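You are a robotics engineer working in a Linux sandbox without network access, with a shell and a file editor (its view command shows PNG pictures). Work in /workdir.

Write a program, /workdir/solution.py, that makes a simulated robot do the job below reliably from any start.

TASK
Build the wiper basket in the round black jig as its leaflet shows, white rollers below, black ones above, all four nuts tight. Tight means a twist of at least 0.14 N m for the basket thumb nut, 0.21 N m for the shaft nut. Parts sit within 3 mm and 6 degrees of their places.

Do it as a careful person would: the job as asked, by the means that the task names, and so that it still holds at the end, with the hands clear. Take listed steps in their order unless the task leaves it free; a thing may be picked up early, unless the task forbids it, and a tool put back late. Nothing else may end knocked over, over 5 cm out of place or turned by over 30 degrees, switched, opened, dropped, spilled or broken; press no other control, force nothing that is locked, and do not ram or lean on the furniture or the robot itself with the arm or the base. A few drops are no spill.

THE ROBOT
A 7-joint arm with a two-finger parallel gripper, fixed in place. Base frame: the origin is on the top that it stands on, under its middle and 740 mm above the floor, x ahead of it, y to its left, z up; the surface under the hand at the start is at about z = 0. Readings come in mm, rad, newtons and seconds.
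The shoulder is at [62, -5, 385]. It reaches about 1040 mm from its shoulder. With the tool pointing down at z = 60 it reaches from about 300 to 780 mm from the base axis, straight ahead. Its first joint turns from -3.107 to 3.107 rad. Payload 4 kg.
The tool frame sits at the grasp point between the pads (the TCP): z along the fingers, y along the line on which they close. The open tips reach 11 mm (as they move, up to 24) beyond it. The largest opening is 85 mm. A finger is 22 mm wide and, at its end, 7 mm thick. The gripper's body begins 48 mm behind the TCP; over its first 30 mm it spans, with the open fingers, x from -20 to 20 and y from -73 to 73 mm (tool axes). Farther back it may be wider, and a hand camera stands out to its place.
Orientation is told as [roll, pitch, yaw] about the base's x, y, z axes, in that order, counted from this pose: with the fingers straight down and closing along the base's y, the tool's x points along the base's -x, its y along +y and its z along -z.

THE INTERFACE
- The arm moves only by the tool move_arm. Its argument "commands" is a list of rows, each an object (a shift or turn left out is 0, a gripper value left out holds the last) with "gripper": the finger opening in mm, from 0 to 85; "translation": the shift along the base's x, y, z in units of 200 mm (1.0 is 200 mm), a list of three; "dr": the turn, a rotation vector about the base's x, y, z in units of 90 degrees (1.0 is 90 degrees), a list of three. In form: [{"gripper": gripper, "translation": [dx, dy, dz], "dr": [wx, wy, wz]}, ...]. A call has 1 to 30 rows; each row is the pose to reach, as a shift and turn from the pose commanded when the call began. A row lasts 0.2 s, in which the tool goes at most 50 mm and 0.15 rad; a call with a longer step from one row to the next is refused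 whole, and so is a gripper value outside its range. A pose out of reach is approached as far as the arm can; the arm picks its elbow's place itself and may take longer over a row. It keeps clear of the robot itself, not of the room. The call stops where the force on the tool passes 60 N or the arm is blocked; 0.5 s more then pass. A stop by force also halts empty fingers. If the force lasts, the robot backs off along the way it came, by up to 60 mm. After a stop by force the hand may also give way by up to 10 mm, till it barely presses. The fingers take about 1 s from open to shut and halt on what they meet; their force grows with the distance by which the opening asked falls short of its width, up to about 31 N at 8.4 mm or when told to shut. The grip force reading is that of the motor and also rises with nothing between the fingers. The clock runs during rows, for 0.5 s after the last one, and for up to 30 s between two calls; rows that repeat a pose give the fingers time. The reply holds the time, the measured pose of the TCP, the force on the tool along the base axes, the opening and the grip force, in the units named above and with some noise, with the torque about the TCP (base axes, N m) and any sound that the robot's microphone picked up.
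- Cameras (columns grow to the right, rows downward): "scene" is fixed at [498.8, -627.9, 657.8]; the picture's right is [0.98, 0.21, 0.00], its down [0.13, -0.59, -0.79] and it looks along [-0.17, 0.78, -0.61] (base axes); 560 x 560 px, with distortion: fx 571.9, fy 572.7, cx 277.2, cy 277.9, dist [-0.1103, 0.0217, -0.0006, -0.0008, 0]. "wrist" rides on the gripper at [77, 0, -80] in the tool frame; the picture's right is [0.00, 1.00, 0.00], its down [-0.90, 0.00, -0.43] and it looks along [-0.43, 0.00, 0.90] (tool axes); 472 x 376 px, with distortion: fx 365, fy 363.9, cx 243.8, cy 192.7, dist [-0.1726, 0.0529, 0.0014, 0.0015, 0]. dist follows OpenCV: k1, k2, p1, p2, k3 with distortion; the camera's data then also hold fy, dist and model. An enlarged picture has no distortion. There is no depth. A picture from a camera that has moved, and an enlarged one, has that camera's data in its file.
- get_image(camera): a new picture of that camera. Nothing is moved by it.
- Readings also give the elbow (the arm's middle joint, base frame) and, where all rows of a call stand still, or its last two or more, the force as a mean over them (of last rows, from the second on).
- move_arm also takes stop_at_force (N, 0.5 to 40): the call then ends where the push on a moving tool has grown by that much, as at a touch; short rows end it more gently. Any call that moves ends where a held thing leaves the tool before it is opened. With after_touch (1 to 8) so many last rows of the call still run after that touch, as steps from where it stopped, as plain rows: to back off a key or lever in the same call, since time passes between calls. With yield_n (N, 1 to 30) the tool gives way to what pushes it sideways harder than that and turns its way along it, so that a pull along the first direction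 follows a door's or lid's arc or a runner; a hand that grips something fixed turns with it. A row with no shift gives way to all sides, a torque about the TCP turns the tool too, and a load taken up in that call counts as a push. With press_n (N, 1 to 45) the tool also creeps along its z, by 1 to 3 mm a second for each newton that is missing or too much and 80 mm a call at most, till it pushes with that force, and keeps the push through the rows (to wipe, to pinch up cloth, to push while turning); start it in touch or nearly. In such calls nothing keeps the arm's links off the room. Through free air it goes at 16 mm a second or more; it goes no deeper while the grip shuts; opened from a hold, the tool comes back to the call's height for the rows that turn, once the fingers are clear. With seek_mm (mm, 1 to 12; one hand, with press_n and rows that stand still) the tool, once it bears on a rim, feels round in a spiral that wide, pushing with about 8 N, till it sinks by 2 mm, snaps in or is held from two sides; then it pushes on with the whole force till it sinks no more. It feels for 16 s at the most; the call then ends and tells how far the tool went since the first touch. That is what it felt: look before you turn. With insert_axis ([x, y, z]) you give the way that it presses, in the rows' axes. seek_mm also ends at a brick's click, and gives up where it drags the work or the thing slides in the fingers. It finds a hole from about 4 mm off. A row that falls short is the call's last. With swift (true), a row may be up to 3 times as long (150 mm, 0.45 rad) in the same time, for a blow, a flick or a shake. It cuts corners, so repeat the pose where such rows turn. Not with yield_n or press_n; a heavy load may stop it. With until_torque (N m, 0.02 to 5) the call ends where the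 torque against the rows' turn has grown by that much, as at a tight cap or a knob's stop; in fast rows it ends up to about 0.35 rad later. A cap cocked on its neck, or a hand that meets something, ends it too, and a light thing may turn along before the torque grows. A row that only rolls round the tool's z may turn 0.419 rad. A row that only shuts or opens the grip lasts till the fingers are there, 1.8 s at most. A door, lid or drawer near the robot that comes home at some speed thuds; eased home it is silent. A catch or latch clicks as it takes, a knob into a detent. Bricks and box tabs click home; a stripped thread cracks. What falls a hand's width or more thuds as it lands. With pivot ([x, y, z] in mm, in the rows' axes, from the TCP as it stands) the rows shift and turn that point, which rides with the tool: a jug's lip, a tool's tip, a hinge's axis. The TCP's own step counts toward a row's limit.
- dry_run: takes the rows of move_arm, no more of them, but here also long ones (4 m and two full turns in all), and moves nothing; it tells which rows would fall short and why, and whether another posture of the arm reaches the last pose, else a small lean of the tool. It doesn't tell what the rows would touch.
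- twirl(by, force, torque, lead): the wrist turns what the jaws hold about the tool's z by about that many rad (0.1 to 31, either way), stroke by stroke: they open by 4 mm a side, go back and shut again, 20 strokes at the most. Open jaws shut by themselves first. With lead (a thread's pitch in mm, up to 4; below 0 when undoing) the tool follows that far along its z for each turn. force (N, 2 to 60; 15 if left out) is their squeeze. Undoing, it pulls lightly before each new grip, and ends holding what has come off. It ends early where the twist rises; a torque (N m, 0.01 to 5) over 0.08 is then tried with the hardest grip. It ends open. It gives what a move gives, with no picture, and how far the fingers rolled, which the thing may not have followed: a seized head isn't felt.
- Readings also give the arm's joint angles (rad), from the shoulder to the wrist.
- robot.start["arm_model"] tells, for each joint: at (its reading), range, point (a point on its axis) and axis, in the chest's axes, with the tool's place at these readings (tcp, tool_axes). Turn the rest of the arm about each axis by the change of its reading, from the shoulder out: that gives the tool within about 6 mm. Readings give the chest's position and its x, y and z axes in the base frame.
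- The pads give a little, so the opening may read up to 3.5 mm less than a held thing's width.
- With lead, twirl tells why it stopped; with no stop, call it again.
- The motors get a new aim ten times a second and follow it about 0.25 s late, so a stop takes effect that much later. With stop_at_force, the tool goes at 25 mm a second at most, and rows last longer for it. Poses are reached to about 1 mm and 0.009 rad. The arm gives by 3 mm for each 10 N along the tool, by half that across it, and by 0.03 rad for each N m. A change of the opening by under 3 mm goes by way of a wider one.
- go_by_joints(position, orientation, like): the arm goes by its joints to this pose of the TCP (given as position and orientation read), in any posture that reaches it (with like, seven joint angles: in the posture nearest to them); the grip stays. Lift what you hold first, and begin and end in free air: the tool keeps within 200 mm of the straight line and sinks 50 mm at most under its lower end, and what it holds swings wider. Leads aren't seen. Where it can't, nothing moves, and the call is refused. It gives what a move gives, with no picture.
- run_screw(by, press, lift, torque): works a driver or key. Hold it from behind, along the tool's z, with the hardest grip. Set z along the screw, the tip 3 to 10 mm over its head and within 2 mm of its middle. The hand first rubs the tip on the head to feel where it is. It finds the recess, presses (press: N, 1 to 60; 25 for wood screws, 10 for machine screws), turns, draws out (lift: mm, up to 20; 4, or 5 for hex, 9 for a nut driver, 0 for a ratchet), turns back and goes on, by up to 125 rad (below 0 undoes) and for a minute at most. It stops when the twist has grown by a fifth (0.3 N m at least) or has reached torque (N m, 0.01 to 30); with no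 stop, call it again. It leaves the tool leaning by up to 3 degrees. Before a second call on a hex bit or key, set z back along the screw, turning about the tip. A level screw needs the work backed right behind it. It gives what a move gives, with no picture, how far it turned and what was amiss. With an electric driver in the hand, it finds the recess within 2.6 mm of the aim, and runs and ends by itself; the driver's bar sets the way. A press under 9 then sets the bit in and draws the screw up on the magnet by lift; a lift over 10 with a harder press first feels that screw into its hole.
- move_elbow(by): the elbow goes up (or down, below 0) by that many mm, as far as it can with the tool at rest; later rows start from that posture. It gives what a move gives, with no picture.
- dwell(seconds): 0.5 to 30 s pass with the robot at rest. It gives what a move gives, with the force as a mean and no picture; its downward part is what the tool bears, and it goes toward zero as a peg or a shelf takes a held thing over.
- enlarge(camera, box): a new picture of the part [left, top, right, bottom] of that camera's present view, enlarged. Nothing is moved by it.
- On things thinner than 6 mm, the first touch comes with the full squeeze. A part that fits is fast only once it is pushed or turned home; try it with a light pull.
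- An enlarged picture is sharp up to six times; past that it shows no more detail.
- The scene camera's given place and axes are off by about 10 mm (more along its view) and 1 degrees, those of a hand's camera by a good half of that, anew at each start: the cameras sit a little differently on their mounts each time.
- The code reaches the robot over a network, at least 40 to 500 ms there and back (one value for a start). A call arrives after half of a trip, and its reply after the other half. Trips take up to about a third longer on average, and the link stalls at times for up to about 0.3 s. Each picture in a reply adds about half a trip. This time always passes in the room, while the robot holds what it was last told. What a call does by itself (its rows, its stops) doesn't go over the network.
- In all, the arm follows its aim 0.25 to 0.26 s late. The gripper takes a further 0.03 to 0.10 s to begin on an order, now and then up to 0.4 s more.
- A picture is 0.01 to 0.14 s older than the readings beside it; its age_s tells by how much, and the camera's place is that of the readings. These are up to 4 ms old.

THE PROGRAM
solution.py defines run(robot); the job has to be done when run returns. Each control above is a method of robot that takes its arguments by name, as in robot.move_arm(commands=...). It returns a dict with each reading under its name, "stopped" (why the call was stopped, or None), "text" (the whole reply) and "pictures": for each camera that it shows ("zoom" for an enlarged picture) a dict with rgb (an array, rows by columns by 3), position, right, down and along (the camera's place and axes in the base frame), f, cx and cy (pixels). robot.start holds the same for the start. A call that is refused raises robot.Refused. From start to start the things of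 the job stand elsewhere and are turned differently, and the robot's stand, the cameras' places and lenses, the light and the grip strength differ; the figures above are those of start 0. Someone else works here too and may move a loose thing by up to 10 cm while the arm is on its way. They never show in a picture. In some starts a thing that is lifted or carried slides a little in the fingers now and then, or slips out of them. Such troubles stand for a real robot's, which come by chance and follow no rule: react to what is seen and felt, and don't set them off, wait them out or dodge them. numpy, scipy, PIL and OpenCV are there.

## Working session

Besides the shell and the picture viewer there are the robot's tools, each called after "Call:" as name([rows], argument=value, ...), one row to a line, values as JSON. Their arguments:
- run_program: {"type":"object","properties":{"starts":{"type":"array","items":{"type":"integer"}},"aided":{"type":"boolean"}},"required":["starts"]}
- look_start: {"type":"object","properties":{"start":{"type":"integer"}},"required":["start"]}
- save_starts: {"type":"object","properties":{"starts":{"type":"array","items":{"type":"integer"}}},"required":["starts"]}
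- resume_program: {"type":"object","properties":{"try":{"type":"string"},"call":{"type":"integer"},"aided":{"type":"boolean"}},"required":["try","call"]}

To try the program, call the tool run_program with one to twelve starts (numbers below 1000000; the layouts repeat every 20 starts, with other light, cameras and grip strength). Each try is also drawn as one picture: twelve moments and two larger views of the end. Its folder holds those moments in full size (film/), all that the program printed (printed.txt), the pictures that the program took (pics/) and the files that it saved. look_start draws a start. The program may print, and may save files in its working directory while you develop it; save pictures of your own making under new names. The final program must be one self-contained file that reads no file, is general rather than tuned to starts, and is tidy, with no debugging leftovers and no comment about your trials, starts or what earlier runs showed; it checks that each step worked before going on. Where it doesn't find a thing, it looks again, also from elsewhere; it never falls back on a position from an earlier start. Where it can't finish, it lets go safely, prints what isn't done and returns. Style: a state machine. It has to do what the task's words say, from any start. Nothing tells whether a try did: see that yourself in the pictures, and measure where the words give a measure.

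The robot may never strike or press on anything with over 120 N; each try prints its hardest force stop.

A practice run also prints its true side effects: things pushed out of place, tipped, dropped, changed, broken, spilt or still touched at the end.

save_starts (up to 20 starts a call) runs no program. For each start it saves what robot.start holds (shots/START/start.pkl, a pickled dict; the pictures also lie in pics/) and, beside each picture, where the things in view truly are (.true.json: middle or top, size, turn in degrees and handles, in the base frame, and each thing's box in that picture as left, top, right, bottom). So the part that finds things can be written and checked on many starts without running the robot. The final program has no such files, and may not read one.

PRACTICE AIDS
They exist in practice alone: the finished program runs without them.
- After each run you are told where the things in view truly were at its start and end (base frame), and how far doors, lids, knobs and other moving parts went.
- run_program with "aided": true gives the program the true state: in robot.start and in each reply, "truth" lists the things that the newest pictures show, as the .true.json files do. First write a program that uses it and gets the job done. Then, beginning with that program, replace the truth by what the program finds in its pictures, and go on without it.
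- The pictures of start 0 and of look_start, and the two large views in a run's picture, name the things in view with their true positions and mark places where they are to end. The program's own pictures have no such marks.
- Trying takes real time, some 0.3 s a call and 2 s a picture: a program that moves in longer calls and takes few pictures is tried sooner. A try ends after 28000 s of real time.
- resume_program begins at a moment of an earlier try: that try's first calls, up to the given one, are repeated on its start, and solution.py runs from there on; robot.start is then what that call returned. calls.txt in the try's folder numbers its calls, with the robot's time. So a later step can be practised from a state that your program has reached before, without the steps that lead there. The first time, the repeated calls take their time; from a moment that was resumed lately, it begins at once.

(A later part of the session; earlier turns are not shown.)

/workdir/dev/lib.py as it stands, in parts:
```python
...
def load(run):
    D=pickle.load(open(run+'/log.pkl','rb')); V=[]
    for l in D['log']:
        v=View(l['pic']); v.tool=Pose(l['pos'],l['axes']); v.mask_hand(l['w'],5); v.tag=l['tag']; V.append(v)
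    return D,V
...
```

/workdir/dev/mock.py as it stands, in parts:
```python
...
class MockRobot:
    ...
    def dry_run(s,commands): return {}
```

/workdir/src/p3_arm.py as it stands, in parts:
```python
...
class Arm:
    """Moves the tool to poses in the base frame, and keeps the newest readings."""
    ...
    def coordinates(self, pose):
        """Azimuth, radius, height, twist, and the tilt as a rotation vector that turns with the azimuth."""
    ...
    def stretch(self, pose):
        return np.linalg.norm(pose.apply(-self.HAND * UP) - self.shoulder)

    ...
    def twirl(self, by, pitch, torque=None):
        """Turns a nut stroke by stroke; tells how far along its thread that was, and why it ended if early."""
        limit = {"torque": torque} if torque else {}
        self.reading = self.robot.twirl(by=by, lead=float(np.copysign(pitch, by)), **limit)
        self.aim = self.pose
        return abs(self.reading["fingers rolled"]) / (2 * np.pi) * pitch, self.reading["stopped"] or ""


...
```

```bash
cd /workdir; cat runs/029_start5102/calls.txt | head -20; head -3 runs/029_start5102/printed.txt; ls runs/029_start5102 runs/029_start5102/pics | head -30; grep -n -B3 -A3 twirl runs/029_start5000/calls.txt | sed -n 1,100p
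```

```text
1 0.9 s move_arm
2 1.6 s move_arm
3 2.3 s move_arm
4 3.0 s move_arm
5 3.7 s move_arm
6 4.4 s move_arm
7 5.1 s move_arm
8 5.8 s move_arm
9 6.5 s move_arm
10 7.2 s move_arm
11 7.9 s move_arm
12 8.6 s move_arm
13 9.3 s move_arm
14 10.0 s move_arm
15 10.7 s move_arm
16 11.4 s move_arm
locate_jig: the arm did not get there (stopped in row 1: the arm was blocked (arm near the robot's body); the commanded pose is now the measured one)
locate_jig: the arm did not get there (stopped in row 1: the arm was blocked (arm near the robot's body); the commanded pose is now the measured one)
locate_jig: the arm did not get there (stopped in row 1: the arm was blocked (arm near the robot's body); the commanded pose is now the measured one)
runs/029_start5102:
calls.txt
film
film.png
pics
printed.txt
solution.py

runs/029_start5102/pics:
000_scene.json
000_scene.png
000_wrist.json
000_wrist.png
316-316 518.8 s move_arm
317-317 520.0 s move_arm
318-318 520.1 s get_image
319:319 584.9 s twirl
320:320 655.5 s twirl
321:321 692.8 s twirl
322-322 694.1 s move_arm
323-323 695.9 s move_arm
324-324 698.6 s move_arm
--
338-338 719.1 s move_arm
339-339 720.4 s move_arm
340-340 720.4 s get_image
341:341 780.7 s twirl
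342:342 850.2 s twirl
343:343 851.7 s twirl
344:344 853.7 s twirl
345:345 903.9 s twirl
346:346 904.7 s twirl
347:347 905.6 s twirl
348-348 906.8 s move_arm
349-349 908.1 s move_arm
350-350 910.5 s move_arm
--
355-355 923.8 s move_arm
356-356 924.8 s move_arm
357-357 926.3 s move_arm
358:358 942.0 s twirl
359-359 942.8 s move_arm
360-360 944.7 s move_arm
361-361 946.1 s move_arm
--
410-410 1048.2 s move_arm
411-411 1049.5 s move_arm
412-412 1049.6 s get_image
413:413 1111.6 s twirl
414:414 1181.9 s twirl
415:415 1229.7 s twirl
416-416 1230.4 s move_arm
417-417 1232.2 s move_arm
418-418 1235.3 s move_arm
--
477-477 1317.8 s move_arm
478-478 1319.1 s move_arm
479-479 1319.1 s get_image
480:480 1385.4 s twirl
481:481 1445.7 s twirl
482:482 1498.8 s twirl
483-483 1499.6 s move_arm
484-484 1501.3 s move_arm
485-485 1505.7 s move_arm
```

View /workdir/runs/029_start5102/film.png

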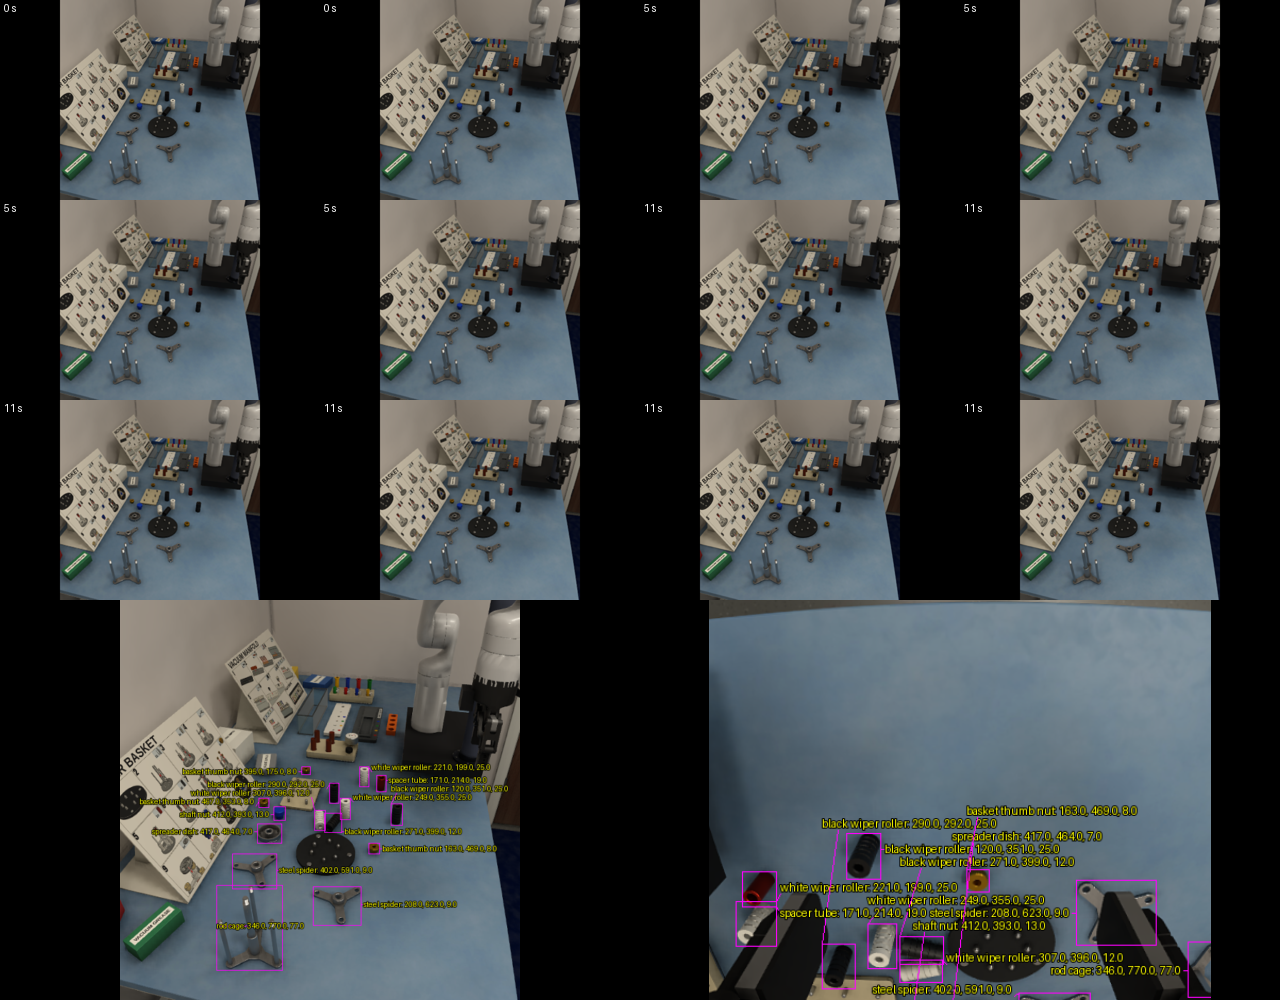

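Call:
save_starts(starts=[5102])

```text
shots/5102: start.pkl, pics/000_scene.true.json, pics/000_wrist.true.json
```

```bash
cd /workdir; python3 - <<'EOF'
exec(open('dev/lib.py').read())
import os
class R: pass
for s in sorted(int(x) for x in os.listdir('shots') if x.isdigit()):
    S=pickle.load(open('shots/%d/start.pkl'%s,'rb')); r=R(); r.start=S; a=Arm(r)
    print(s,S['position'],S['orientation'],S['joint angles'],S['elbow'],a.coordinates(a.pose)[[0,1,3]],'stretch %.0f'%a.stretch(a.pose))
S=pickle.load(open('shots/5102/start.pkl','rb')); print(S['text']); print(S['arm_model'])
EOF
```

```text
0 [540.4, -56.8, 344.0] [0.0, 0.0, 0.0] [0.41, 0.562, 0.874, 1.478, -0.436, 1.306, -2.637] [272.0, 87.8, 739.5] [ -0.117 483.834  -3.024] stretch 553
1 [511.5, 183.4, 343.9] [0.0, 0.0, 0.0] [-0.019, 0.562, -0.668, 1.426, 0.353, 1.276, 2.464] [281.9, -12.2, 742.2] [  0.386 487.235   2.756] stretch 556
2 [-27.6, 459.0, 324.9] [0.0, 0.0, 0.0] [1.667, 0.452, -0.134, 1.55, 0.065, 1.145, 1.328] [47.6, 182.7, 764.5] [  1.76  467.322   1.382] stretch 530
3 [555.7, -42.5, 242.2] [0.0, 0.0, 0.0] [0.387, 0.703, 0.794, 1.593, -0.552, 1.08, -2.587] [317.8, 95.9, 704.2] [ -0.086 497.627  -3.056] stretch 525
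4 [551.9, -88.2, 318.3] [0.0, 0.0, 0.0] [0.346, 0.637, 0.906, 1.47, -0.511, 1.283, -2.531] [302.2, 78.0, 720.5] [ -0.177 499.727  -2.964] stretch 556
5 [400.6, 235.5, 245.2] [0.0, 0.0, 0.0] [0.356, 0.473, -0.342, 1.85, 0.204, 0.853, 2.344] [242.5, 61.4, 760.5] [  0.605 414.113   2.537] stretch 448
6 [444.4, -352.6, 286.7] [0.0, 0.0, 0.0] [-0.679, 0.6, 0.112, 1.419, -0.07, 1.126, -2.342] [239.2, -152.9, 733.5] [ -0.742 521.696  -2.399] stretch 563
7 [420.2, 146.8, 288.6] [0.0, -0.001, 0.0] [-0.138, 0.419, -0.709, 1.857, 0.325, 0.981, 2.429] [227.6, -31.0, 771.1] [  0.387 389.096   2.754] stretch 443
8 [477.9, -46.0, 316.7] [0.0, 0.0, 0.0] [0.532, 0.457, 0.93, 1.749, -0.4, 1.14, -2.621] [225.8, 90.9, 759.6] [ -0.109 420.513  -3.032] stretch 485
9 [497.0, -219.2, 326.4] [0.0, 0.0, 0.0] [-0.12, 0.524, 0.555, 1.485, -0.284, 1.213, -2.428] [271.9, -30.0, 746.3] [ -0.465 488.939  -2.676] stretch 550
10 [313.0, 409.7, 272.5] [0.0, 0.0, 0.002] [0.922, 0.541, -0.143, 1.587, 0.087, 1.021, 2.053] [195.8, 169.1, 746.1] [  1.018 481.522   2.126] stretch 520
11 [485.7, 108.2, 324.6] [0.0, 0.0, 0.0] [-0.37, 0.571, -0.972, 1.627, 0.497, 1.211, 2.435] [265.4, -86.1, 741.8] [  0.249 439.235   2.893] stretch 505
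12 [287.3, 461.4, 288.2] [0.0, -0.001, 0.0] [1.051, 0.588, -0.099, 1.44, 0.061, 1.117, 1.983] [177.8, 199.9, 736.4] [  1.113 514.439   2.028] stretch 557
13 [484.4, -246.1, 322.5] [0.0, 0.0, 0.0] [-0.232, 0.52, 0.469, 1.485, -0.244, 1.194, -2.402] [267.3, -56.0, 748.7] [ -0.525 490.592  -2.616] stretch 549
14 [492.9, -228.5, 349.0] [0.0, 0.0, 0.002] [-0.152, 0.501, 0.538, 1.44, -0.26, 1.272, -2.428] [262.4, -36.8, 754.6] [ -0.486 489.509  -2.653] stretch 561
15 [236.2, 382.6, 277.4] [0.0, 0.0, 0.0] [1.042, 0.414, -0.129, 1.787, 0.065, 0.946, 1.943] [148.3, 140.0, 773.4] [  1.139 421.314   2.002] stretch 467
16 [379.5, 389.2, 270.7] [0.0, 0.0, 0.0] [0.782, 0.588, -0.157, 1.506, 0.101, 1.054, 2.178] [227.4, 160.7, 735.0] [  0.884 503.903   2.258] stretch 540
17 [507.3, -195.7, 290.7] [0.0, -0.002, 0.002] [-0.066, 0.56, 0.553, 1.553, -0.316, 1.117, -2.45] [286.0, -20.9, 743.2] [ -0.412 488.329  -2.727] stretch 533
18 [512.6, 55.1, 320.7] [0.0, 0.0, 0.0] [-0.539, 0.695, -1.14, 1.576, 0.649, 1.295, 2.445] [284.3, -145.7, 712.4] [  0.121 456.029   3.021] stretch 518
19 [541.1, -49.7, 309.1] [0.0, 0.0, 0.0] [0.449, 0.616, 0.918, 1.546, -0.508, 1.234, -2.588] [285.5, 103.1, 725.4] [ -0.103 483.362  -3.039] stretch 537
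20 [543.8, -209.6, 245.2] [0.0, 0.0, 0.0] [-0.094, 0.7, 0.546, 1.468, -0.389, 1.082, -2.421] [332.3, -31.1, 704.5] [ -0.409 527.2    -2.733] stretch 554
23 [335.1, 345.9, 247.7] [0.0, 0.0, 0.0] [0.792, 0.499, -0.15, 1.759, 0.093, 0.89, 2.161] [206.6, 139.3, 753.2] [  0.899 441.958   2.243] stretch 474
34 [542.0, 38.3, 242.9] [0.0, 0.0, 0.0] [-0.476, 0.799, -0.972, 1.6, 0.714, 1.133, 2.471] [321.9, -144.2, 683.6] [  0.079 483.627   3.062] stretch 512
40 [567.7, 30.2, 312.6] [0.0, -0.002, -0.002] [-0.511, 0.82, -1.136, 1.398, 0.742, 1.382, 2.51] [320.4, -158.2, 676.8] [  0.06  508.603   3.08 ] stretch 561
43 [541.3, -126.9, 254.5] [0.0, 0.0, 0.0] [0.195, 0.675, 0.757, 1.576, -0.504, 1.094, -2.454] [322.4, 45.9, 709.7] [ -0.258 497.748  -2.884] stretch 529
54 [362.8, 389.5, 347.4] [0.0, 0.0, 0.0] [0.836, 0.487, -0.112, 1.41, 0.056, 1.246, 2.187] [196.9, 142.4, 755.6] [  0.91  493.398   2.232] stretch 563
60 [499.8, -213.6, 327.2] [0.0, 0.0, 0.0] [-0.113, 0.52, 0.543, 1.485, -0.278, 1.213, -2.445] [269.6, -30.1, 749.0] [ -0.452 489.06   -2.689] stretch 550
80 [545.5, 66.1, 338.7] [0.0, 0.0, 0.0] [-0.447, 0.721, -1.086, 1.419, 0.639, 1.379, 2.489] [301.9, -125.7, 703.1] [  0.135 489.979   3.006] stretch 556
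100 [499.4, -103.1, 295.1] [0.0, 0.0, 0.0] [0.36, 0.56, 0.913, 1.684, -0.48, 1.14, -2.456] [274.1, 71.5, 740.0] [ -0.23  451.288  -2.912] stretch 502
120 [409.9, 304.2, 250.3] [0.0, 0.0, 0.0] [0.616, 0.536, -0.145, 1.681, 0.093, 0.93, 2.346] [239.6, 116.5, 747.6] [  0.716 463.722   2.426] stretch 496
5102 [-16.9, 459.5, 284.8] [0.0, 0.0, 0.0] [1.63, 0.496, -0.154, 1.623, 0.086, 1.03, 1.332] [53.3, 200.1, 756.2] [  1.737 465.989   1.405] stretch 511
time: 0.0
position: [-16.9, 459.5, 284.8]
orientation: [0.0, 0.0, 0.0]
contact_force: [0.5, -0.8, 0.7]
wrist_torque: [-0.01, -0.01, -0.01]
grip_width: 85.4
grip_force: 0.0
joint angles: [1.63, 0.496, -0.154, 1.623, 0.086, 1.03, 1.332]
elbow: [53.3, 200.1, 756.2]
chest position: [0.0, -0.1, 384.7]
chest axes: [[1.0, 0.0, 0.0], [0.0, 1.0, 0.0], [0.0, 0.0, 1.0]]
{'at': [1.63049, 0.49498, -0.15429, 1.62316, 0.08535, 1.03009, 1.33116], 'range': [[-3.05433, 3.05433], [-2.19911, 2.19911], [-3.05433, 3.05433], [0.03491, 2.53073], [-3.05433, 3.05433], [-2.04204, 2.04204], [-3.05433, 3.05433]], 'point': [[60.0, 0.0, -128.3], [65.4, 0.3, 0.0], [65.8, 100.5, 185.2], [53.6, 199.0, 370.7], [4.9, 371.3, 263.9], [-16.8, 459.5, 209.4], [-17.0, 459.5, 41.9]], 'axis': [[0.0, 0.0, 1.0], [-0.9982, -0.0597, 0.0], [0.0284, -0.4742, -0.8799], [-0.9783, -0.194, 0.073], [0.2036, -0.8328, 0.5148], [-0.9714, -0.2375, 0.0], [0.0, 0.0, 1.0]], 'slides': [False, False, False, False, False, False, False], 'tcp': [-17.0, 459.5, -100.1], 'tool_axes': [[-1.0, -0.0001, 0.0], [-0.0001, 1.0, 0.0], [0.0, 0.0, -1.0]]}
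```

```bash
cd /workdir; cp solution.py dev/solution_029.py; cat > solution.py <<'EOF'
import numpy as np
def run(robot):
    def show(tag,r): print(tag,r.get('position'),r.get('contact_force'),r.get('joint angles'),r.get('stopped'))
    for d in ([0,0,20],[0,0,-20],[20,0,0],[-20,0,0],[0,20,0],[0,-20,0],[40,0,20]):
        r=robot.dry_run(commands=[{'translation':[x/200 for x in d]}]); print('dry',d,r['text'][-200:].replace('\n',' | '))
    r=robot.move_arm(commands=[{'translation':[0,0,0.11]},{'translation':[0,0,0.22]}]); show('up',r); print(r['text'])
    for d in ([0,0,0],[0,0,2],[20,0,0],[0,0,20],[0,0,-20],[20,0,0],[0,0,20],[0,-20,0],[0,0,20],[40,0,0],[0,0,20]):
        r=robot.move_arm(commands=[{'translation':[x/200 for x in d]}]); show(d,r)
EOF
```

```text
(no output)
```

Call:
run_program(starts=[5102], aided=true)

```text
start 5102: the program ran to its end; ended at 10 s after 19 calls; force stops 0; side effects: none; picture: runs/031_start5102/film.png
truly, at the start (base frame, mm): rod cage middle [346.0, 770.0, 77.0], turned -167.0 degrees; steel spider middle [208.0, 623.0, 9.0], turned 137.0 degrees; steel spider middle [402.0, 591.0, 9.0], turned 31.0 degrees; white wiper roller middle [307.0, 396.0, 12.0], turned -165.0 degrees; white wiper roller middle [249.0, 355.0, 25.0], turned -42.0 degrees; white wiper roller middle [221.0, 199.0, 25.0], turned -119.0 degrees; black wiper roller middle [290.0, 292.0, 25.0], turned 56.0 degrees; black wiper roller middle [271.0, 399.0, 12.0], turned -17.0 degrees; black wiper roller middle [120.0, 351.0, 25.0], turned -37.0 degrees; spacer tube middle [171.0, 214.0, 19.0], turned -2.0 degrees; spreader dish middle [417.0, 464.0, 7.0], turned -82.0 degrees; basket thumb nut middle [467.0, 353.0, 8.0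], turned 19.0 degrees; basket thumb nut middle [395.0, 175.0, 8.0], turned -172.0 degrees; basket thumb nut middle [163.0, 469.0, 8.0], turned 24.0 degrees; shaft nut middle [412.0, 393.0, 13.0], turned -22.0 degrees
truly, at the end (base frame, mm): rod cage middle [346.0, 770.0, 77.0], turned -167.0 degrees; steel spider middle [208.0, 623.0, 9.0], turned 137.0 degrees; steel spider middle [402.0, 591.0, 9.0], turned 31.0 degrees; white wiper roller middle [307.0, 396.0, 12.0], turned -165.0 degrees; white wiper roller middle [249.0, 355.0, 25.0], turned -42.0 degrees; white wiper roller middle [221.0, 199.0, 25.0], turned -119.0 degrees; black wiper roller middle [290.0, 292.0, 25.0], turned 56.0 degrees; black wiper roller middle [271.0, 399.0, 12.0], turned -17.0 degrees; black wiper roller middle [120.0, 351.0, 25.0], turned -37.0 degrees; spacer tube middle [171.0, 214.0, 19.0], turned -2.0 degrees; spreader dish middle [417.0, 464.0, 7.0], turned -82.0 degrees; basket thumb nut middle [467.0, 353.0, 8.0], turned 19.0 degrees; basket thumb nut middle [395.0, 175.0, 8.0], turned -172.0 degrees; basket thumb nut middle [163.0, 469.0, 8.0], turned 24.0 degrees; shaft nut middle [412.0, 393.0, 13.0], turned -22.0 degrees
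dry [0, 0, 20] every row is in reach
dry [0, 0, -20] every row is in reach
dry [20, 0, 0] every row is in reach
dry [-20, 0, 0] every row is in reach
dry [0, 20, 0] every row is in reach
dry [0, -20, 0] every row is in reach
dry [40, 0, 20] every row is in reach
up [-16.9, 459.5, 284.7] [-0.7, 0.4, 0.1] [1.63, 0.496, -0.154, 1.623, 0.086, 1.03, 1.332] stopped in row 1: the arm was blocked (arm near the robot's body); the commanded pose is now the measured one
time: 1.4
position: [-16.9, 459.5, 284.7]
orientation: [0.0, 0.0, 0.0]
contact_force: [-0.7, 0.4, 0.1]
wrist_torque: [0.03, 0.01, 0.0]
grip_width: 85.4
grip_force: 0.1
joint angles: [1.63, 0.496, -0.154, 1.623, 0.086, 1.03, 1.332]
elbow: [53.3, 200.1, 756.2]
joints allow a turn about the tool's z of: [0.0, -2.618]
chest position: [0.0, -0.1, 384.7]
chest axes: [[1.0, 0.0, 0.0], [0.0, 1.0, 0.0], [0.0, 0.0, 1.0]]
stops so far: 1
stopped in row 1: the arm was blocked (arm near the robot's body); the commanded pose is now the measured one
[0, 0, 0] [-16.9, 459.5, 284.8] [-0.1, -0.4, -0.6] [1.63, 0.496, -0.154, 1.623, 0.086, 1.03, 1.332] None
[0, 0, 2] [-17.0, 459.5, 286.5] [-1.4, 0.2, 0.8] [1.63, 0.492, -0.155, 1.62, 0.086, 1.035, 1.332] None
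[20, 0, 0] [2.9, 459.3, 286.8] [0.4, -0.1, 0.8] [1.585, 0.485, -0.157, 1.632, 0.084, 1.03, 1.375] None
[0, 0, 20] [3.0, 459.0, 290.4] [-0.5, 0.5, -0.6] [1.581, 0.48, -0.164, 1.627, 0.087, 1.04, 1.37] stopped in row 1: the arm was blocked (arm near the robot's body); the commanded pose is now the measured one
[0, 0, -20] [2.9, 458.7, 269.2] [-0.1, 0.4, 0.0] [1.581, 0.51, -0.166, 1.658, 0.096, 0.983, 1.363] None
[20, 0, 0] [23.0, 457.9, 270.4] [1.0, 0.6, -0.9] [1.534, 0.501, -0.168, 1.669, 0.096, 0.979, 1.407] None
[0, 0, 20] [23.2, 458.3, 289.6] [0.0, 0.5, 0.5] [1.529, 0.478, -0.175, 1.637, 0.093, 1.033, 1.408] None
[0, -20, 0] [23.3, 438.4, 289.0] [-0.4, 0.1, 0.1] [1.522, 0.438, -0.183, 1.705, 0.093, 1.005, 1.403] None
[0, 0, 20] [23.8, 438.0, 309.7] [0.2, -0.3, 0.4] [1.515, 0.412, -0.192, 1.672, 0.087, 1.065, 1.408] None
[40, 0, 0] [63.6, 437.9, 309.0] [0.2, -0.1, -0.1] [1.447, 0.408, -0.155, 1.677, 0.068, 1.061, 1.518] None
[0, 0, 20] [62.6, 437.5, 329.2] [0.5, -0.3, -0.2] [1.445, 0.384, -0.162, 1.644, 0.068, 1.119, 1.515] None
```

```bash
cd /workdir; python3 - <<'EOF'
import pickle,os,numpy as np
for s in sorted(int(x) for x in os.listdir('shots') if x.isdigit()):
    S=pickle.load(open('shots/%d/start.pkl'%s,'rb')); p=S['pictures']['scene']
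    print(s,np.round(p['position']),np.round(p['along'],2),S['position'],[k for k in S if k not in pickle.load(open('shots/0/start.pkl','rb'))], S.get("joints allow a turn about the tool's z of"))
EOF
grep -l "robot's body" runs/*/printed.txt
```

```text
0 [ 499. -628.  658.] [-0.17  0.78 -0.61] [540.4, -56.8, 344.0] [] None
1 [ 572. 1112.  943.] [-0.04 -0.77 -0.64] [511.5, 183.4, 343.9] [] None
2 [-234. 1217. 1018.] [ 0.44 -0.56 -0.7 ] [-27.6, 459.0, 324.9] [] None
3 [458. 651. 798.] [ 0.05 -0.62 -0.78] [555.7, -42.5, 242.2] [] None
4 [578. 904. 818.] [ 0.08 -0.7  -0.71] [551.9, -88.2, 318.3] [] None
5 [639. 955. 669.] [-0.08 -0.8  -0.6 ] [400.6, 235.5, 245.2] [] None
6 [982. -21. 747.] [-0.63 -0.29 -0.72] [444.4, -352.6, 286.7] [] None
7 [-205. 1438. 1412.] [ 0.29 -0.6  -0.74] [420.2, 146.8, 288.6] [] None
8 [614. 819. 770.] [-0.13 -0.73 -0.68] [477.9, -46.0, 316.7] [] None
9 [698. 849. 760.] [-0.28 -0.67 -0.69] [497.0, -219.2, 326.4] [] None
10 [906. 778. 682.] [-0.42 -0.68 -0.61] [313.0, 409.7, 272.5] [] None
11 [809. 690. 872.] [-0.36 -0.49 -0.79] [485.7, 108.2, 324.6] [] None
12 [ 677.  946. 1146.] [-0.16 -0.62 -0.76] [287.3, 461.4, 288.2] [] None
13 [ 682. 1011. 1164.] [-0.08 -0.64 -0.77] [484.4, -246.1, 322.5] [] None
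14 [651. 700. 742.] [-0.14 -0.72 -0.68] [492.9, -228.5, 349.0] [] None
15 [-30. 934. 843.] [ 0.37 -0.51 -0.78] [236.2, 382.6, 277.4] [] None
16 [ 999. 1430. 1204.] [-0.31 -0.71 -0.64] [379.5, 389.2, 270.7] [] None
17 [ 701.  998. 1177.] [-0.12 -0.58 -0.8 ] [507.3, -195.7, 290.7] [] None
18 [719. 880. 647.] [-0.25 -0.78 -0.57] [512.6, 55.1, 320.7] [] None
19 [663. 664. 819.] [-0.19 -0.62 -0.76] [541.1, -49.7, 309.1] [] None
20 [-236.  353.  759.] [ 0.66 -0.23 -0.71] [543.8, -209.6, 245.2] [] None
23 [670. 781. 589.] [-0.2  -0.8  -0.57] [335.1, 345.9, 247.7] [] None
34 [ 660.  930. 1015.] [-0.09 -0.69 -0.72] [542.0, 38.3, 242.9] [] None
40 [ 488. -641.  642.] [-0.15  0.79 -0.59] [567.7, 30.2, 312.6] [] None
43 [528. 804. 599.] [-0.06 -0.81 -0.58] [541.3, -126.9, 254.5] [] None
54 [688. 680. 770.] [-0.2  -0.67 -0.71] [362.8, 389.5, 347.4] [] None
60 [ 750. -613.  488.] [-0.45  0.76 -0.47] [499.8, -213.6, 327.2] [] None
80 [ 506. -457.  837.] [-0.17  0.57 -0.81] [545.5, 66.1, 338.7] [] None
100 [ 500. -654.  617.] [-0.17  0.81 -0.57] [499.4, -103.1, 295.1] [] None
120 [ 658. -552.  674.] [-0.35  0.69 -0.63] [409.9, 304.2, 250.3] [] None
5102 [ 127. 1182.  659.] [ 0.17 -0.78 -0.6 ] [-16.9, 459.5, 284.8] [] None
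runs/009_start2/printed.txt
runs/018_start13/printed.txt
runs/029_start5102/printed.txt
runs/031_start5102/printed.txt
```

View /workdir/shots/5102/pics/000_scene.png

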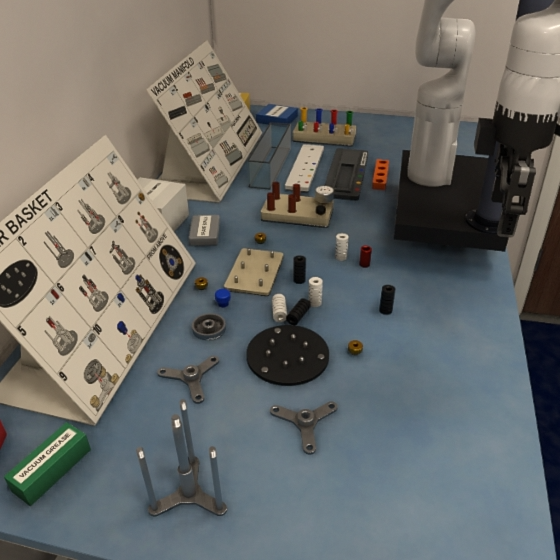

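```bash
cd /workdir; grep -h -B3 "robot's body" runs/018_start13/printed.txt runs/009_start2/printed.txt | cut -c1-250 | head -20; cat > solution.py <<'EOF'
import numpy as np
def run(robot):
    def nut():
        T=robot.get_image(camera='wrist').get('truth') or []
        return [(t['centre'],t['yaw']) for t in T if t['centre'][2]>130 and 'nut' in t['name']]
    print(robot.start.keys())
    for k in range(5):
        r=robot.twirl(by=31,lead=1.25,torque=0.2002); print(' | '.join(l for l in r['text'].split('\n') if not l.startswith('chest'))); print(nut())
EOF
```

```text
[556s real 900 call 315 pic 72] survey
      elbow [144.5, -11.8, 797.0] [-0.073, 0.197, 0.452, 1.939, 3.009, -0.862, -3.0] [421.2, -173.0, 328.4] None
      elbow [122.1, 55.4, 797.8] [0.799, 0.194, 0.426, 1.934, 3.016, -0.866, -3.004] [421.0, 173.3, 330.2] None
      move None [212.3, 368.8, 330.4] [-0.4, 1.0, 0.0] 84.8  ["out of reach, approached as far as the arm can: row 6 (row 6: the arm would meet the robot's body; short by 10.0 mm and 0.017 rad)"]
--
      elbow [178.9, -41.3, 788.0] [-0.267, 0.297, 0.222, 1.796, 3.04, -0.887, -3.042] [468.5, -188.0, 327.6] None
      elbow [182.3, 59.8, 785.9] [0.497, 0.323, 0.517, 1.78, 2.918, -0.918, -2.934] [512.2, 50.1, 329.8] None
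      elbow [139.3, 95.7, 787.2] [0.92, 0.295, 0.344, 1.798, 3.004, -0.901, -3.012] [414.4, 272.8, 329.7] None
      move None [188.5, 432.1, 330.2] [-1.1, 1.6, -0.1] 84.8  ["out of reach, approached as far as the arm can: row 4 (row 4: the arm would meet the robot's body; short by 30.0 mm and 0.052 rad)"]
--
      elbow [170.6, -20.3, 792.0] [-0.087, 0.255, 0.901, 1.946, 2.85, -0.88, -2.826] [337.7, -294.1, 327.4] None
      elbow [147.3, 25.4, 792.9] [0.349, 0.208, 0.635, 1.95, 2.955, -0.864, -2.953] [453.3, -69.8, 327.6] None
      elbow [112.0, 84.8, 794.2] [1.08, 0.223, 0.754, 1.937, 2.925, -0.881, -2.923] [420.9, 177.5, 330.8] None
      move None [216.9, 369.6, 328.7] [0.8, 0.1, 0.2] 84.8  ["out of reach, approached as far as the arm can: row 4 (row 4: the arm would meet the robot's body; short by 34.0 mm and 0.087 rad)"]
--
[700s real 1099 call 399 pic 101] choose
    black roller [ 95.18 208.42  78.84] lean 1.61 
[700s real 1099 call 399 pic 101] approach
      dry row 12 (row 12: the arm would meet the robot's body; short by 27.0 mm and 0.0 rad; no clear posture reaches the last pose from here)
      dry row 12 (row 12: the arm would meet the robot's body; short by 27.0 mm and 0.0 rad; no clear posture reaches the last pose from here)
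```

Call:
resume_program(try="029_start5000", call=340, aided=true)

```text
start 5000: the program ran to its end; ended at 958 s after 10 calls; force stops 0; side effects: none; picture: runs/032_start5000/film.png
truly, at the start (base frame, mm): rod cage middle [170.0, 320.0, 77.0], turned 156.0 degrees; steel spider middle [181.0, 107.0, 9.0], turned 130.0 degrees; steel spider middle [284.0, 219.0, 9.0], turned -77.0 degrees; white wiper roller middle [581.0, -160.0, 25.0], turned 26.0 degrees; white wiper roller middle [448.0, -87.0, 25.0], turned 50.0 degrees; white wiper roller middle [352.0, -225.0, 25.0], turned 58.0 degrees; black wiper roller middle [412.0, -19.0, 25.0], turned 111.0 degrees; black wiper roller middle [643.0, 23.0, 25.0], turned -17.0 degrees; black wiper roller middle [398.0, 132.0, 25.0], turned -124.0 degrees; spacer tube middle [435.0, 75.0, 19.0], turned 40.0 degrees; spreader dish middle [451.0, 172.0, 7.0], turned 120.0 degrees; basket thumb nut middle [333.0, 132.0, 8.0], turned -61.0 degrees; basket thumb nut middle [407.0, -139.0, 8.0], turned -140.0 degrees; basket thumb nut middle [324.0, -124.0, 8.0], turned 166.0 degrees; shaft nut middle [281.0, -77.0, 13.0], turned -34.0 degrees; wiper basket leaflet middle [587.0, 274.0, 133.0], turned -43.0 degrees
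truly, at the end (base frame, mm): rod cage middle [321.0, 53.0, 85.0], turned 74.0 degrees; steel spider middle [322.0, 53.0, 73.0], turned 74.0 degrees; steel spider middle [336.0, 38.0, 129.0], turned -166.0 degrees; white wiper roller middle [345.0, 2.0, 38.0], turned 18.0 degrees; white wiper roller middle [367.0, 82.0, 38.0], turned 78.0 degrees; white wiper roller middle [286.0, 63.0, 38.0], turned 114.0 degrees; black wiper roller middle [367.0, 83.0, 94.0], turned 176.0 degrees; black wiper roller middle [344.0, 3.0, 94.0], turned -92.0 degrees; black wiper roller middle [287.0, 62.0, 94.0], turned -161.0 degrees; spacer tube middle [333.0, 49.0, 101.0], turned 30.0 degrees; spreader dish middle [451.0, 172.0, 7.0], turned 120.0 degrees; basket thumb nut middle [367.0, 83.0, 134.0], turned -107.0 degrees; basket thumb nut middle [407.0, -139.0, 8.0], turned -140.0 degrees; basket thumb nut middle [286.0, 63.0, 134.0], turned 86.0 degrees; shaft nut middle [281.0, -77.0, 13.0], turned -34.0 degrees; roller peg stand middle [562.0, -25.0, 11.0], turned -45.0 degrees
ime', 'position', 'orientation', 'contact_force', 'wrist_torque', 'grip_width', 'grip_force', 'joint angles', 'elbow', 'chest position', 'chest axes', 'taken', 'truth', 'pictures', 'arm_model'])
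time: 784.5 | position: [285.8, 62.6, 160.2] | orientation: [-0.011, -0.017, -1.4] | contact_force: [0.6, 0.3, -0.3] | mean force: [0.05, 0.22, -0.07] | wrist_torque: [-0.02, 0.0, 0.0] | grip_width: 35.8 | grip_force: 0.0 | joint angles: [1.023, 1.705, 2.272, 2.525, -1.031, 2.051, -2.946] | elbow: [291.3, 349.1, 322.7] | fingers rolled: 9.338 | strokes: 9
[([366.0, 84.0, 134.0], -107.0), ([286.0, 63.0, 139.0], -86.0)]
time: 856.5 | position: [285.6, 63.6, 158.9] | orientation: [-0.021, -0.003, -1.056] | contact_force: [-0.2, -0.1, -0.2] | mean force: [-0.14, 0.12, -0.17] | wrist_torque: [0.04, 0.01, 0.01] | grip_width: 36.2 | grip_force: 0.1 | joint angles: [1.025, 1.703, 2.258, 2.52, -1.037, 2.051, -2.608] | elbow: [290.6, 349.5, 324.6] | fingers rolled: 15.359 | strokes: 6
[([366.0, 84.0, 134.0], -107.0), ([286.0, 63.0, 136.0], 106.0)]
time: 931.8 | position: [285.8, 64.2, 155.7] | orientation: [0.014, 0.011, 1.836] | contact_force: [-0.2, -0.1, -0.4] | mean force: [-0.1, -0.23, 0.16] | wrist_torque: [-0.01, 0.0, -0.02] | grip_width: 35.4 | grip_force: 0.1 | joint angles: [1.225, 1.089, 1.67, 2.532, -1.19, 1.223, -0.042] | elbow: [197.4, 350.2, 575.2] | fingers rolled: 12.584 | strokes: 7 | stopped: the twist at the wrist rose to the torque asked for
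[([366.0, 84.0, 134.0], -106.0), ([286.0, 62.0, 134.0], 89.0)]
time: 946.6 | position: [286.9, 64.5, 156.0] | orientation: [0.003, 0.021, 1.25] | contact_force: [0.7, 0.8, -0.9] | mean force: [0.03, -0.28, 0.11] | wrist_torque: [-0.03, -0.02, -0.02] | grip_width: 35.4 | grip_force: 0.1 | joint angles: [1.171, 1.431, 1.969, 2.527, -1.152, 1.662, -0.483] | elbow: [233.7, 377.6, 436.0] | fingers rolled: 0.035 | strokes: 2 | stopped: the twist at the wrist rose to the torque asked for
[([366.0, 84.0, 134.0], -106.0), ([286.0, 62.0, 134.0], 88.0)]
time: 957.9 | position: [287.3, 64.7, 155.9] | orientation: [0.002, 0.023, 1.185] | contact_force: [0.7, 1.0, 0.0] | mean force: [-0.12, -0.17, 0.29] | wrist_torque: [0.0, 0.02, 0.01] | grip_width: 35.4 | grip_force: 0.0 | joint angles: [1.175, 1.426, 1.962, 2.525, -1.154, 1.653, -0.557] | elbow: [234.8, 379.7, 439.5] | fingers rolled: 0.017 | strokes: 2 | stopped: the twist at the wrist rose to the torque asked for
[([367.0, 83.0, 134.0], -107.0), ([286.0, 63.0, 134.0], 86.0)]
```

View /workdir/runs/029_start5000/film.png

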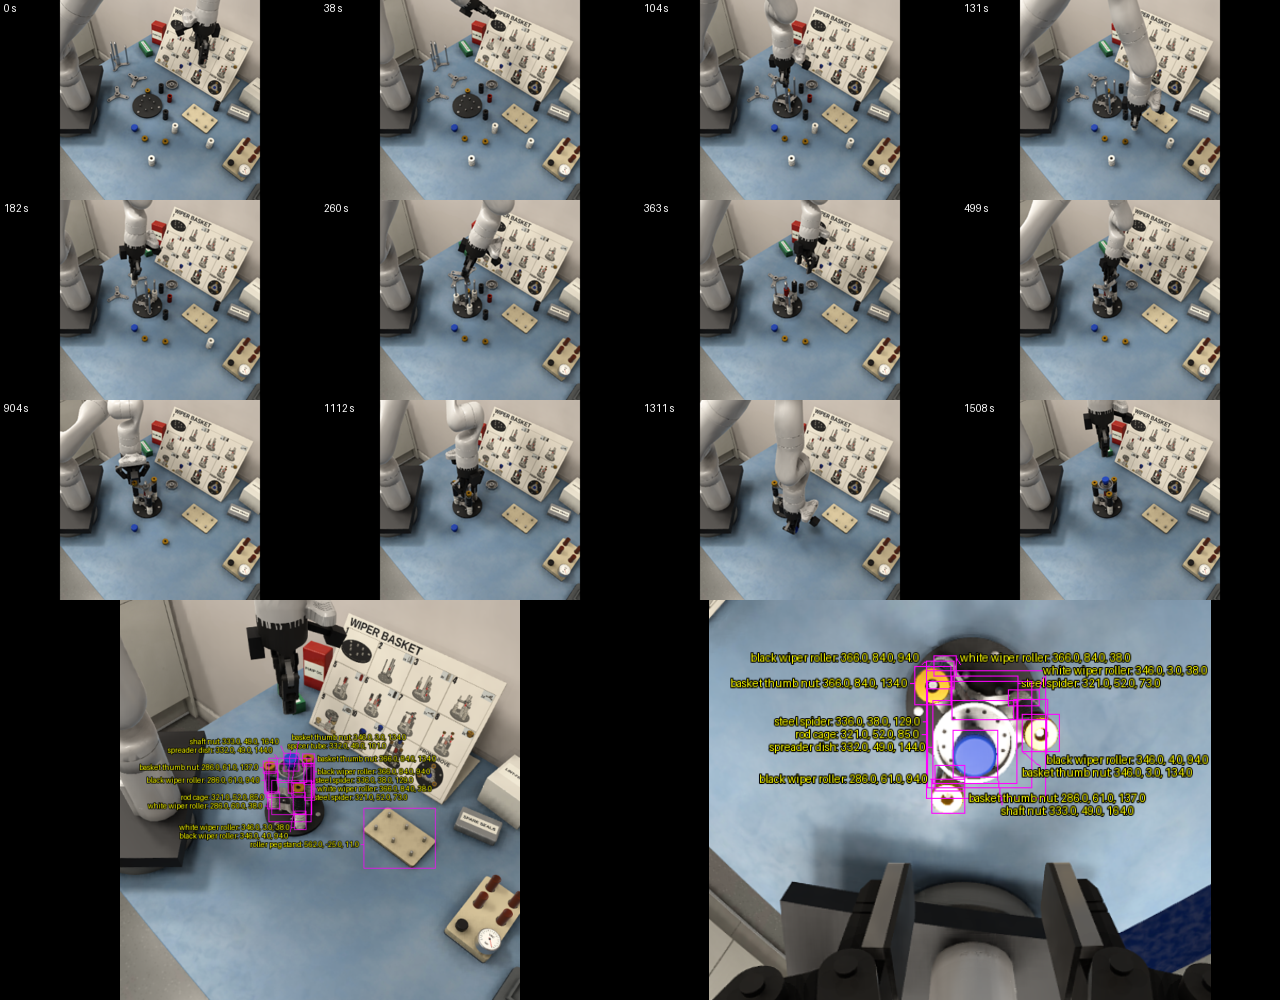

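```bash
cd /workdir; cat > solution.py <<'EOF'
import numpy as np
def run(robot):
    def show(r): print(' | '.join(l for l in r['text'].split('\n') if not l.startswith(('chest','mean','contact','wrist'))))
    show(robot.start)
    for k in range(2): show(robot.twirl(by=31,lead=1.25,torque=0.2002))
    show(robot.move_elbow(by=400))
    show(robot.twirl(by=2.8,lead=1.25,torque=0.2002))
EOF
```

```text
(no output)
```

Call:
resume_program(try="029_start5000", call=342, aided=true)

```text
start 5000: the program ran to its end; ended at 953 s after 4 calls; force stops 0; side effects: none; picture: runs/033_start5000/film.png
truly, at the start (base frame, mm): rod cage middle [170.0, 320.0, 77.0], turned 156.0 degrees; steel spider middle [181.0, 107.0, 9.0], turned 130.0 degrees; steel spider middle [284.0, 219.0, 9.0], turned -77.0 degrees; white wiper roller middle [581.0, -160.0, 25.0], turned 26.0 degrees; white wiper roller middle [448.0, -87.0, 25.0], turned 50.0 degrees; white wiper roller middle [352.0, -225.0, 25.0], turned 58.0 degrees; black wiper roller middle [412.0, -19.0, 25.0], turned 111.0 degrees; black wiper roller middle [643.0, 23.0, 25.0], turned -17.0 degrees; black wiper roller middle [398.0, 132.0, 25.0], turned -124.0 degrees; spacer tube middle [435.0, 75.0, 19.0], turned 40.0 degrees; spreader dish middle [451.0, 172.0, 7.0], turned 120.0 degrees; basket thumb nut middle [333.0, 132.0, 8.0], turned -61.0 degrees; basket thumb nut middle [407.0, -139.0, 8.0], turned -140.0 degrees; basket thumb nut middle [324.0, -124.0, 8.0], turned 166.0 degrees; shaft nut middle [281.0, -77.0, 13.0], turned -34.0 degrees; wiper basket leaflet middle [587.0, 274.0, 133.0], turned -43.0 degrees
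truly, at the end (base frame, mm): rod cage middle [321.0, 52.0, 85.0], turned 76.0 degrees; steel spider middle [321.0, 52.0, 73.0], turned 76.0 degrees; steel spider middle [336.0, 38.0, 129.0], turned -164.0 degrees; white wiper roller middle [346.0, 2.0, 38.0], turned 20.0 degrees; white wiper roller middle [366.0, 83.0, 38.0], turned 79.0 degrees; white wiper roller middle [286.0, 60.0, 38.0], turned 116.0 degrees; black wiper roller middle [366.0, 83.0, 94.0], turned 178.0 degrees; black wiper roller middle [346.0, 3.0, 94.0], turned -90.0 degrees; black wiper roller middle [286.0, 61.0, 94.0], turned -159.0 degrees; spacer tube middle [333.0, 49.0, 101.0], turned 32.0 degrees; spreader dish middle [451.0, 172.0, 7.0], turned 120.0 degrees; basket thumb nut middle [366.0, 83.0, 134.0], turned -106.0 degrees; basket thumb nut middle [407.0, -139.0, 8.0], turned -140.0 degrees; basket thumb nut middle [286.0, 61.0, 134.0], turned 88.0 degrees; shaft nut middle [281.0, -77.0, 13.0], turned -34.0 degrees; roller peg stand middle [562.0, -25.0, 11.0], turned -45.0 degrees
time: 840.5 | position: [285.7, 61.4, 159.8] | orientation: [-0.009, 0.005, -1.399] | grip_width: 35.3 | grip_force: 0.1 | joint angles: [1.025, 1.649, 2.213, 2.532, -1.052, 1.993, -2.946] | elbow: [290.5, 347.5, 347.7] | fingers rolled: 8.343 | strokes: 7
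time: 913.1 | position: [285.8, 61.8, 159.9] | orientation: [-0.002, 0.01, -1.054] | grip_width: 36.6 | grip_force: 0.1 | joint angles: [0.995, 1.686, 2.258, 2.534, -1.031, 2.049, -2.566] | elbow: [298.1, 340.5, 331.9] | fingers rolled: 15.359 | strokes: 6
time: 937.8 | position: [286.2, 62.9, 159.6] | orientation: [0.012, 0.004, 0.792] | grip_width: 35.2 | grip_force: 0.0 | joint angles: [1.176, 1.262, 1.847, 2.532, -1.164, 1.478, -0.972] | elbow: [226.5, 366.3, 506.8] | fingers rolled: 2.077 | strokes: 3 | stopped: the twist at the wrist rose to the torque asked for
time: 938.6 | position: [286.2, 62.9, 159.6] | orientation: [0.012, 0.004, 0.792] | grip_width: 35.2 | grip_force: 0.0 | joint angles: [1.176, 1.262, 1.847, 2.532, -1.164, 1.478, -0.972] | elbow: [226.5, 366.3, 506.8] | out of reach, approached as far as the arm can: row 1
time: 952.8 | position: [284.6, 61.8, 160.3] | orientation: [0.009, 0.012, 0.208] | grip_width: 35.2 | grip_force: 0.0 | joint angles: [1.033, 1.63, 2.194, 2.531, -1.056, 1.967, -1.349] | elbow: [288.9, 352.3, 354.7] | fingers rolled: 0.017 | strokes: 3 | stopped: the twist at the wrist rose to the torque asked for
```

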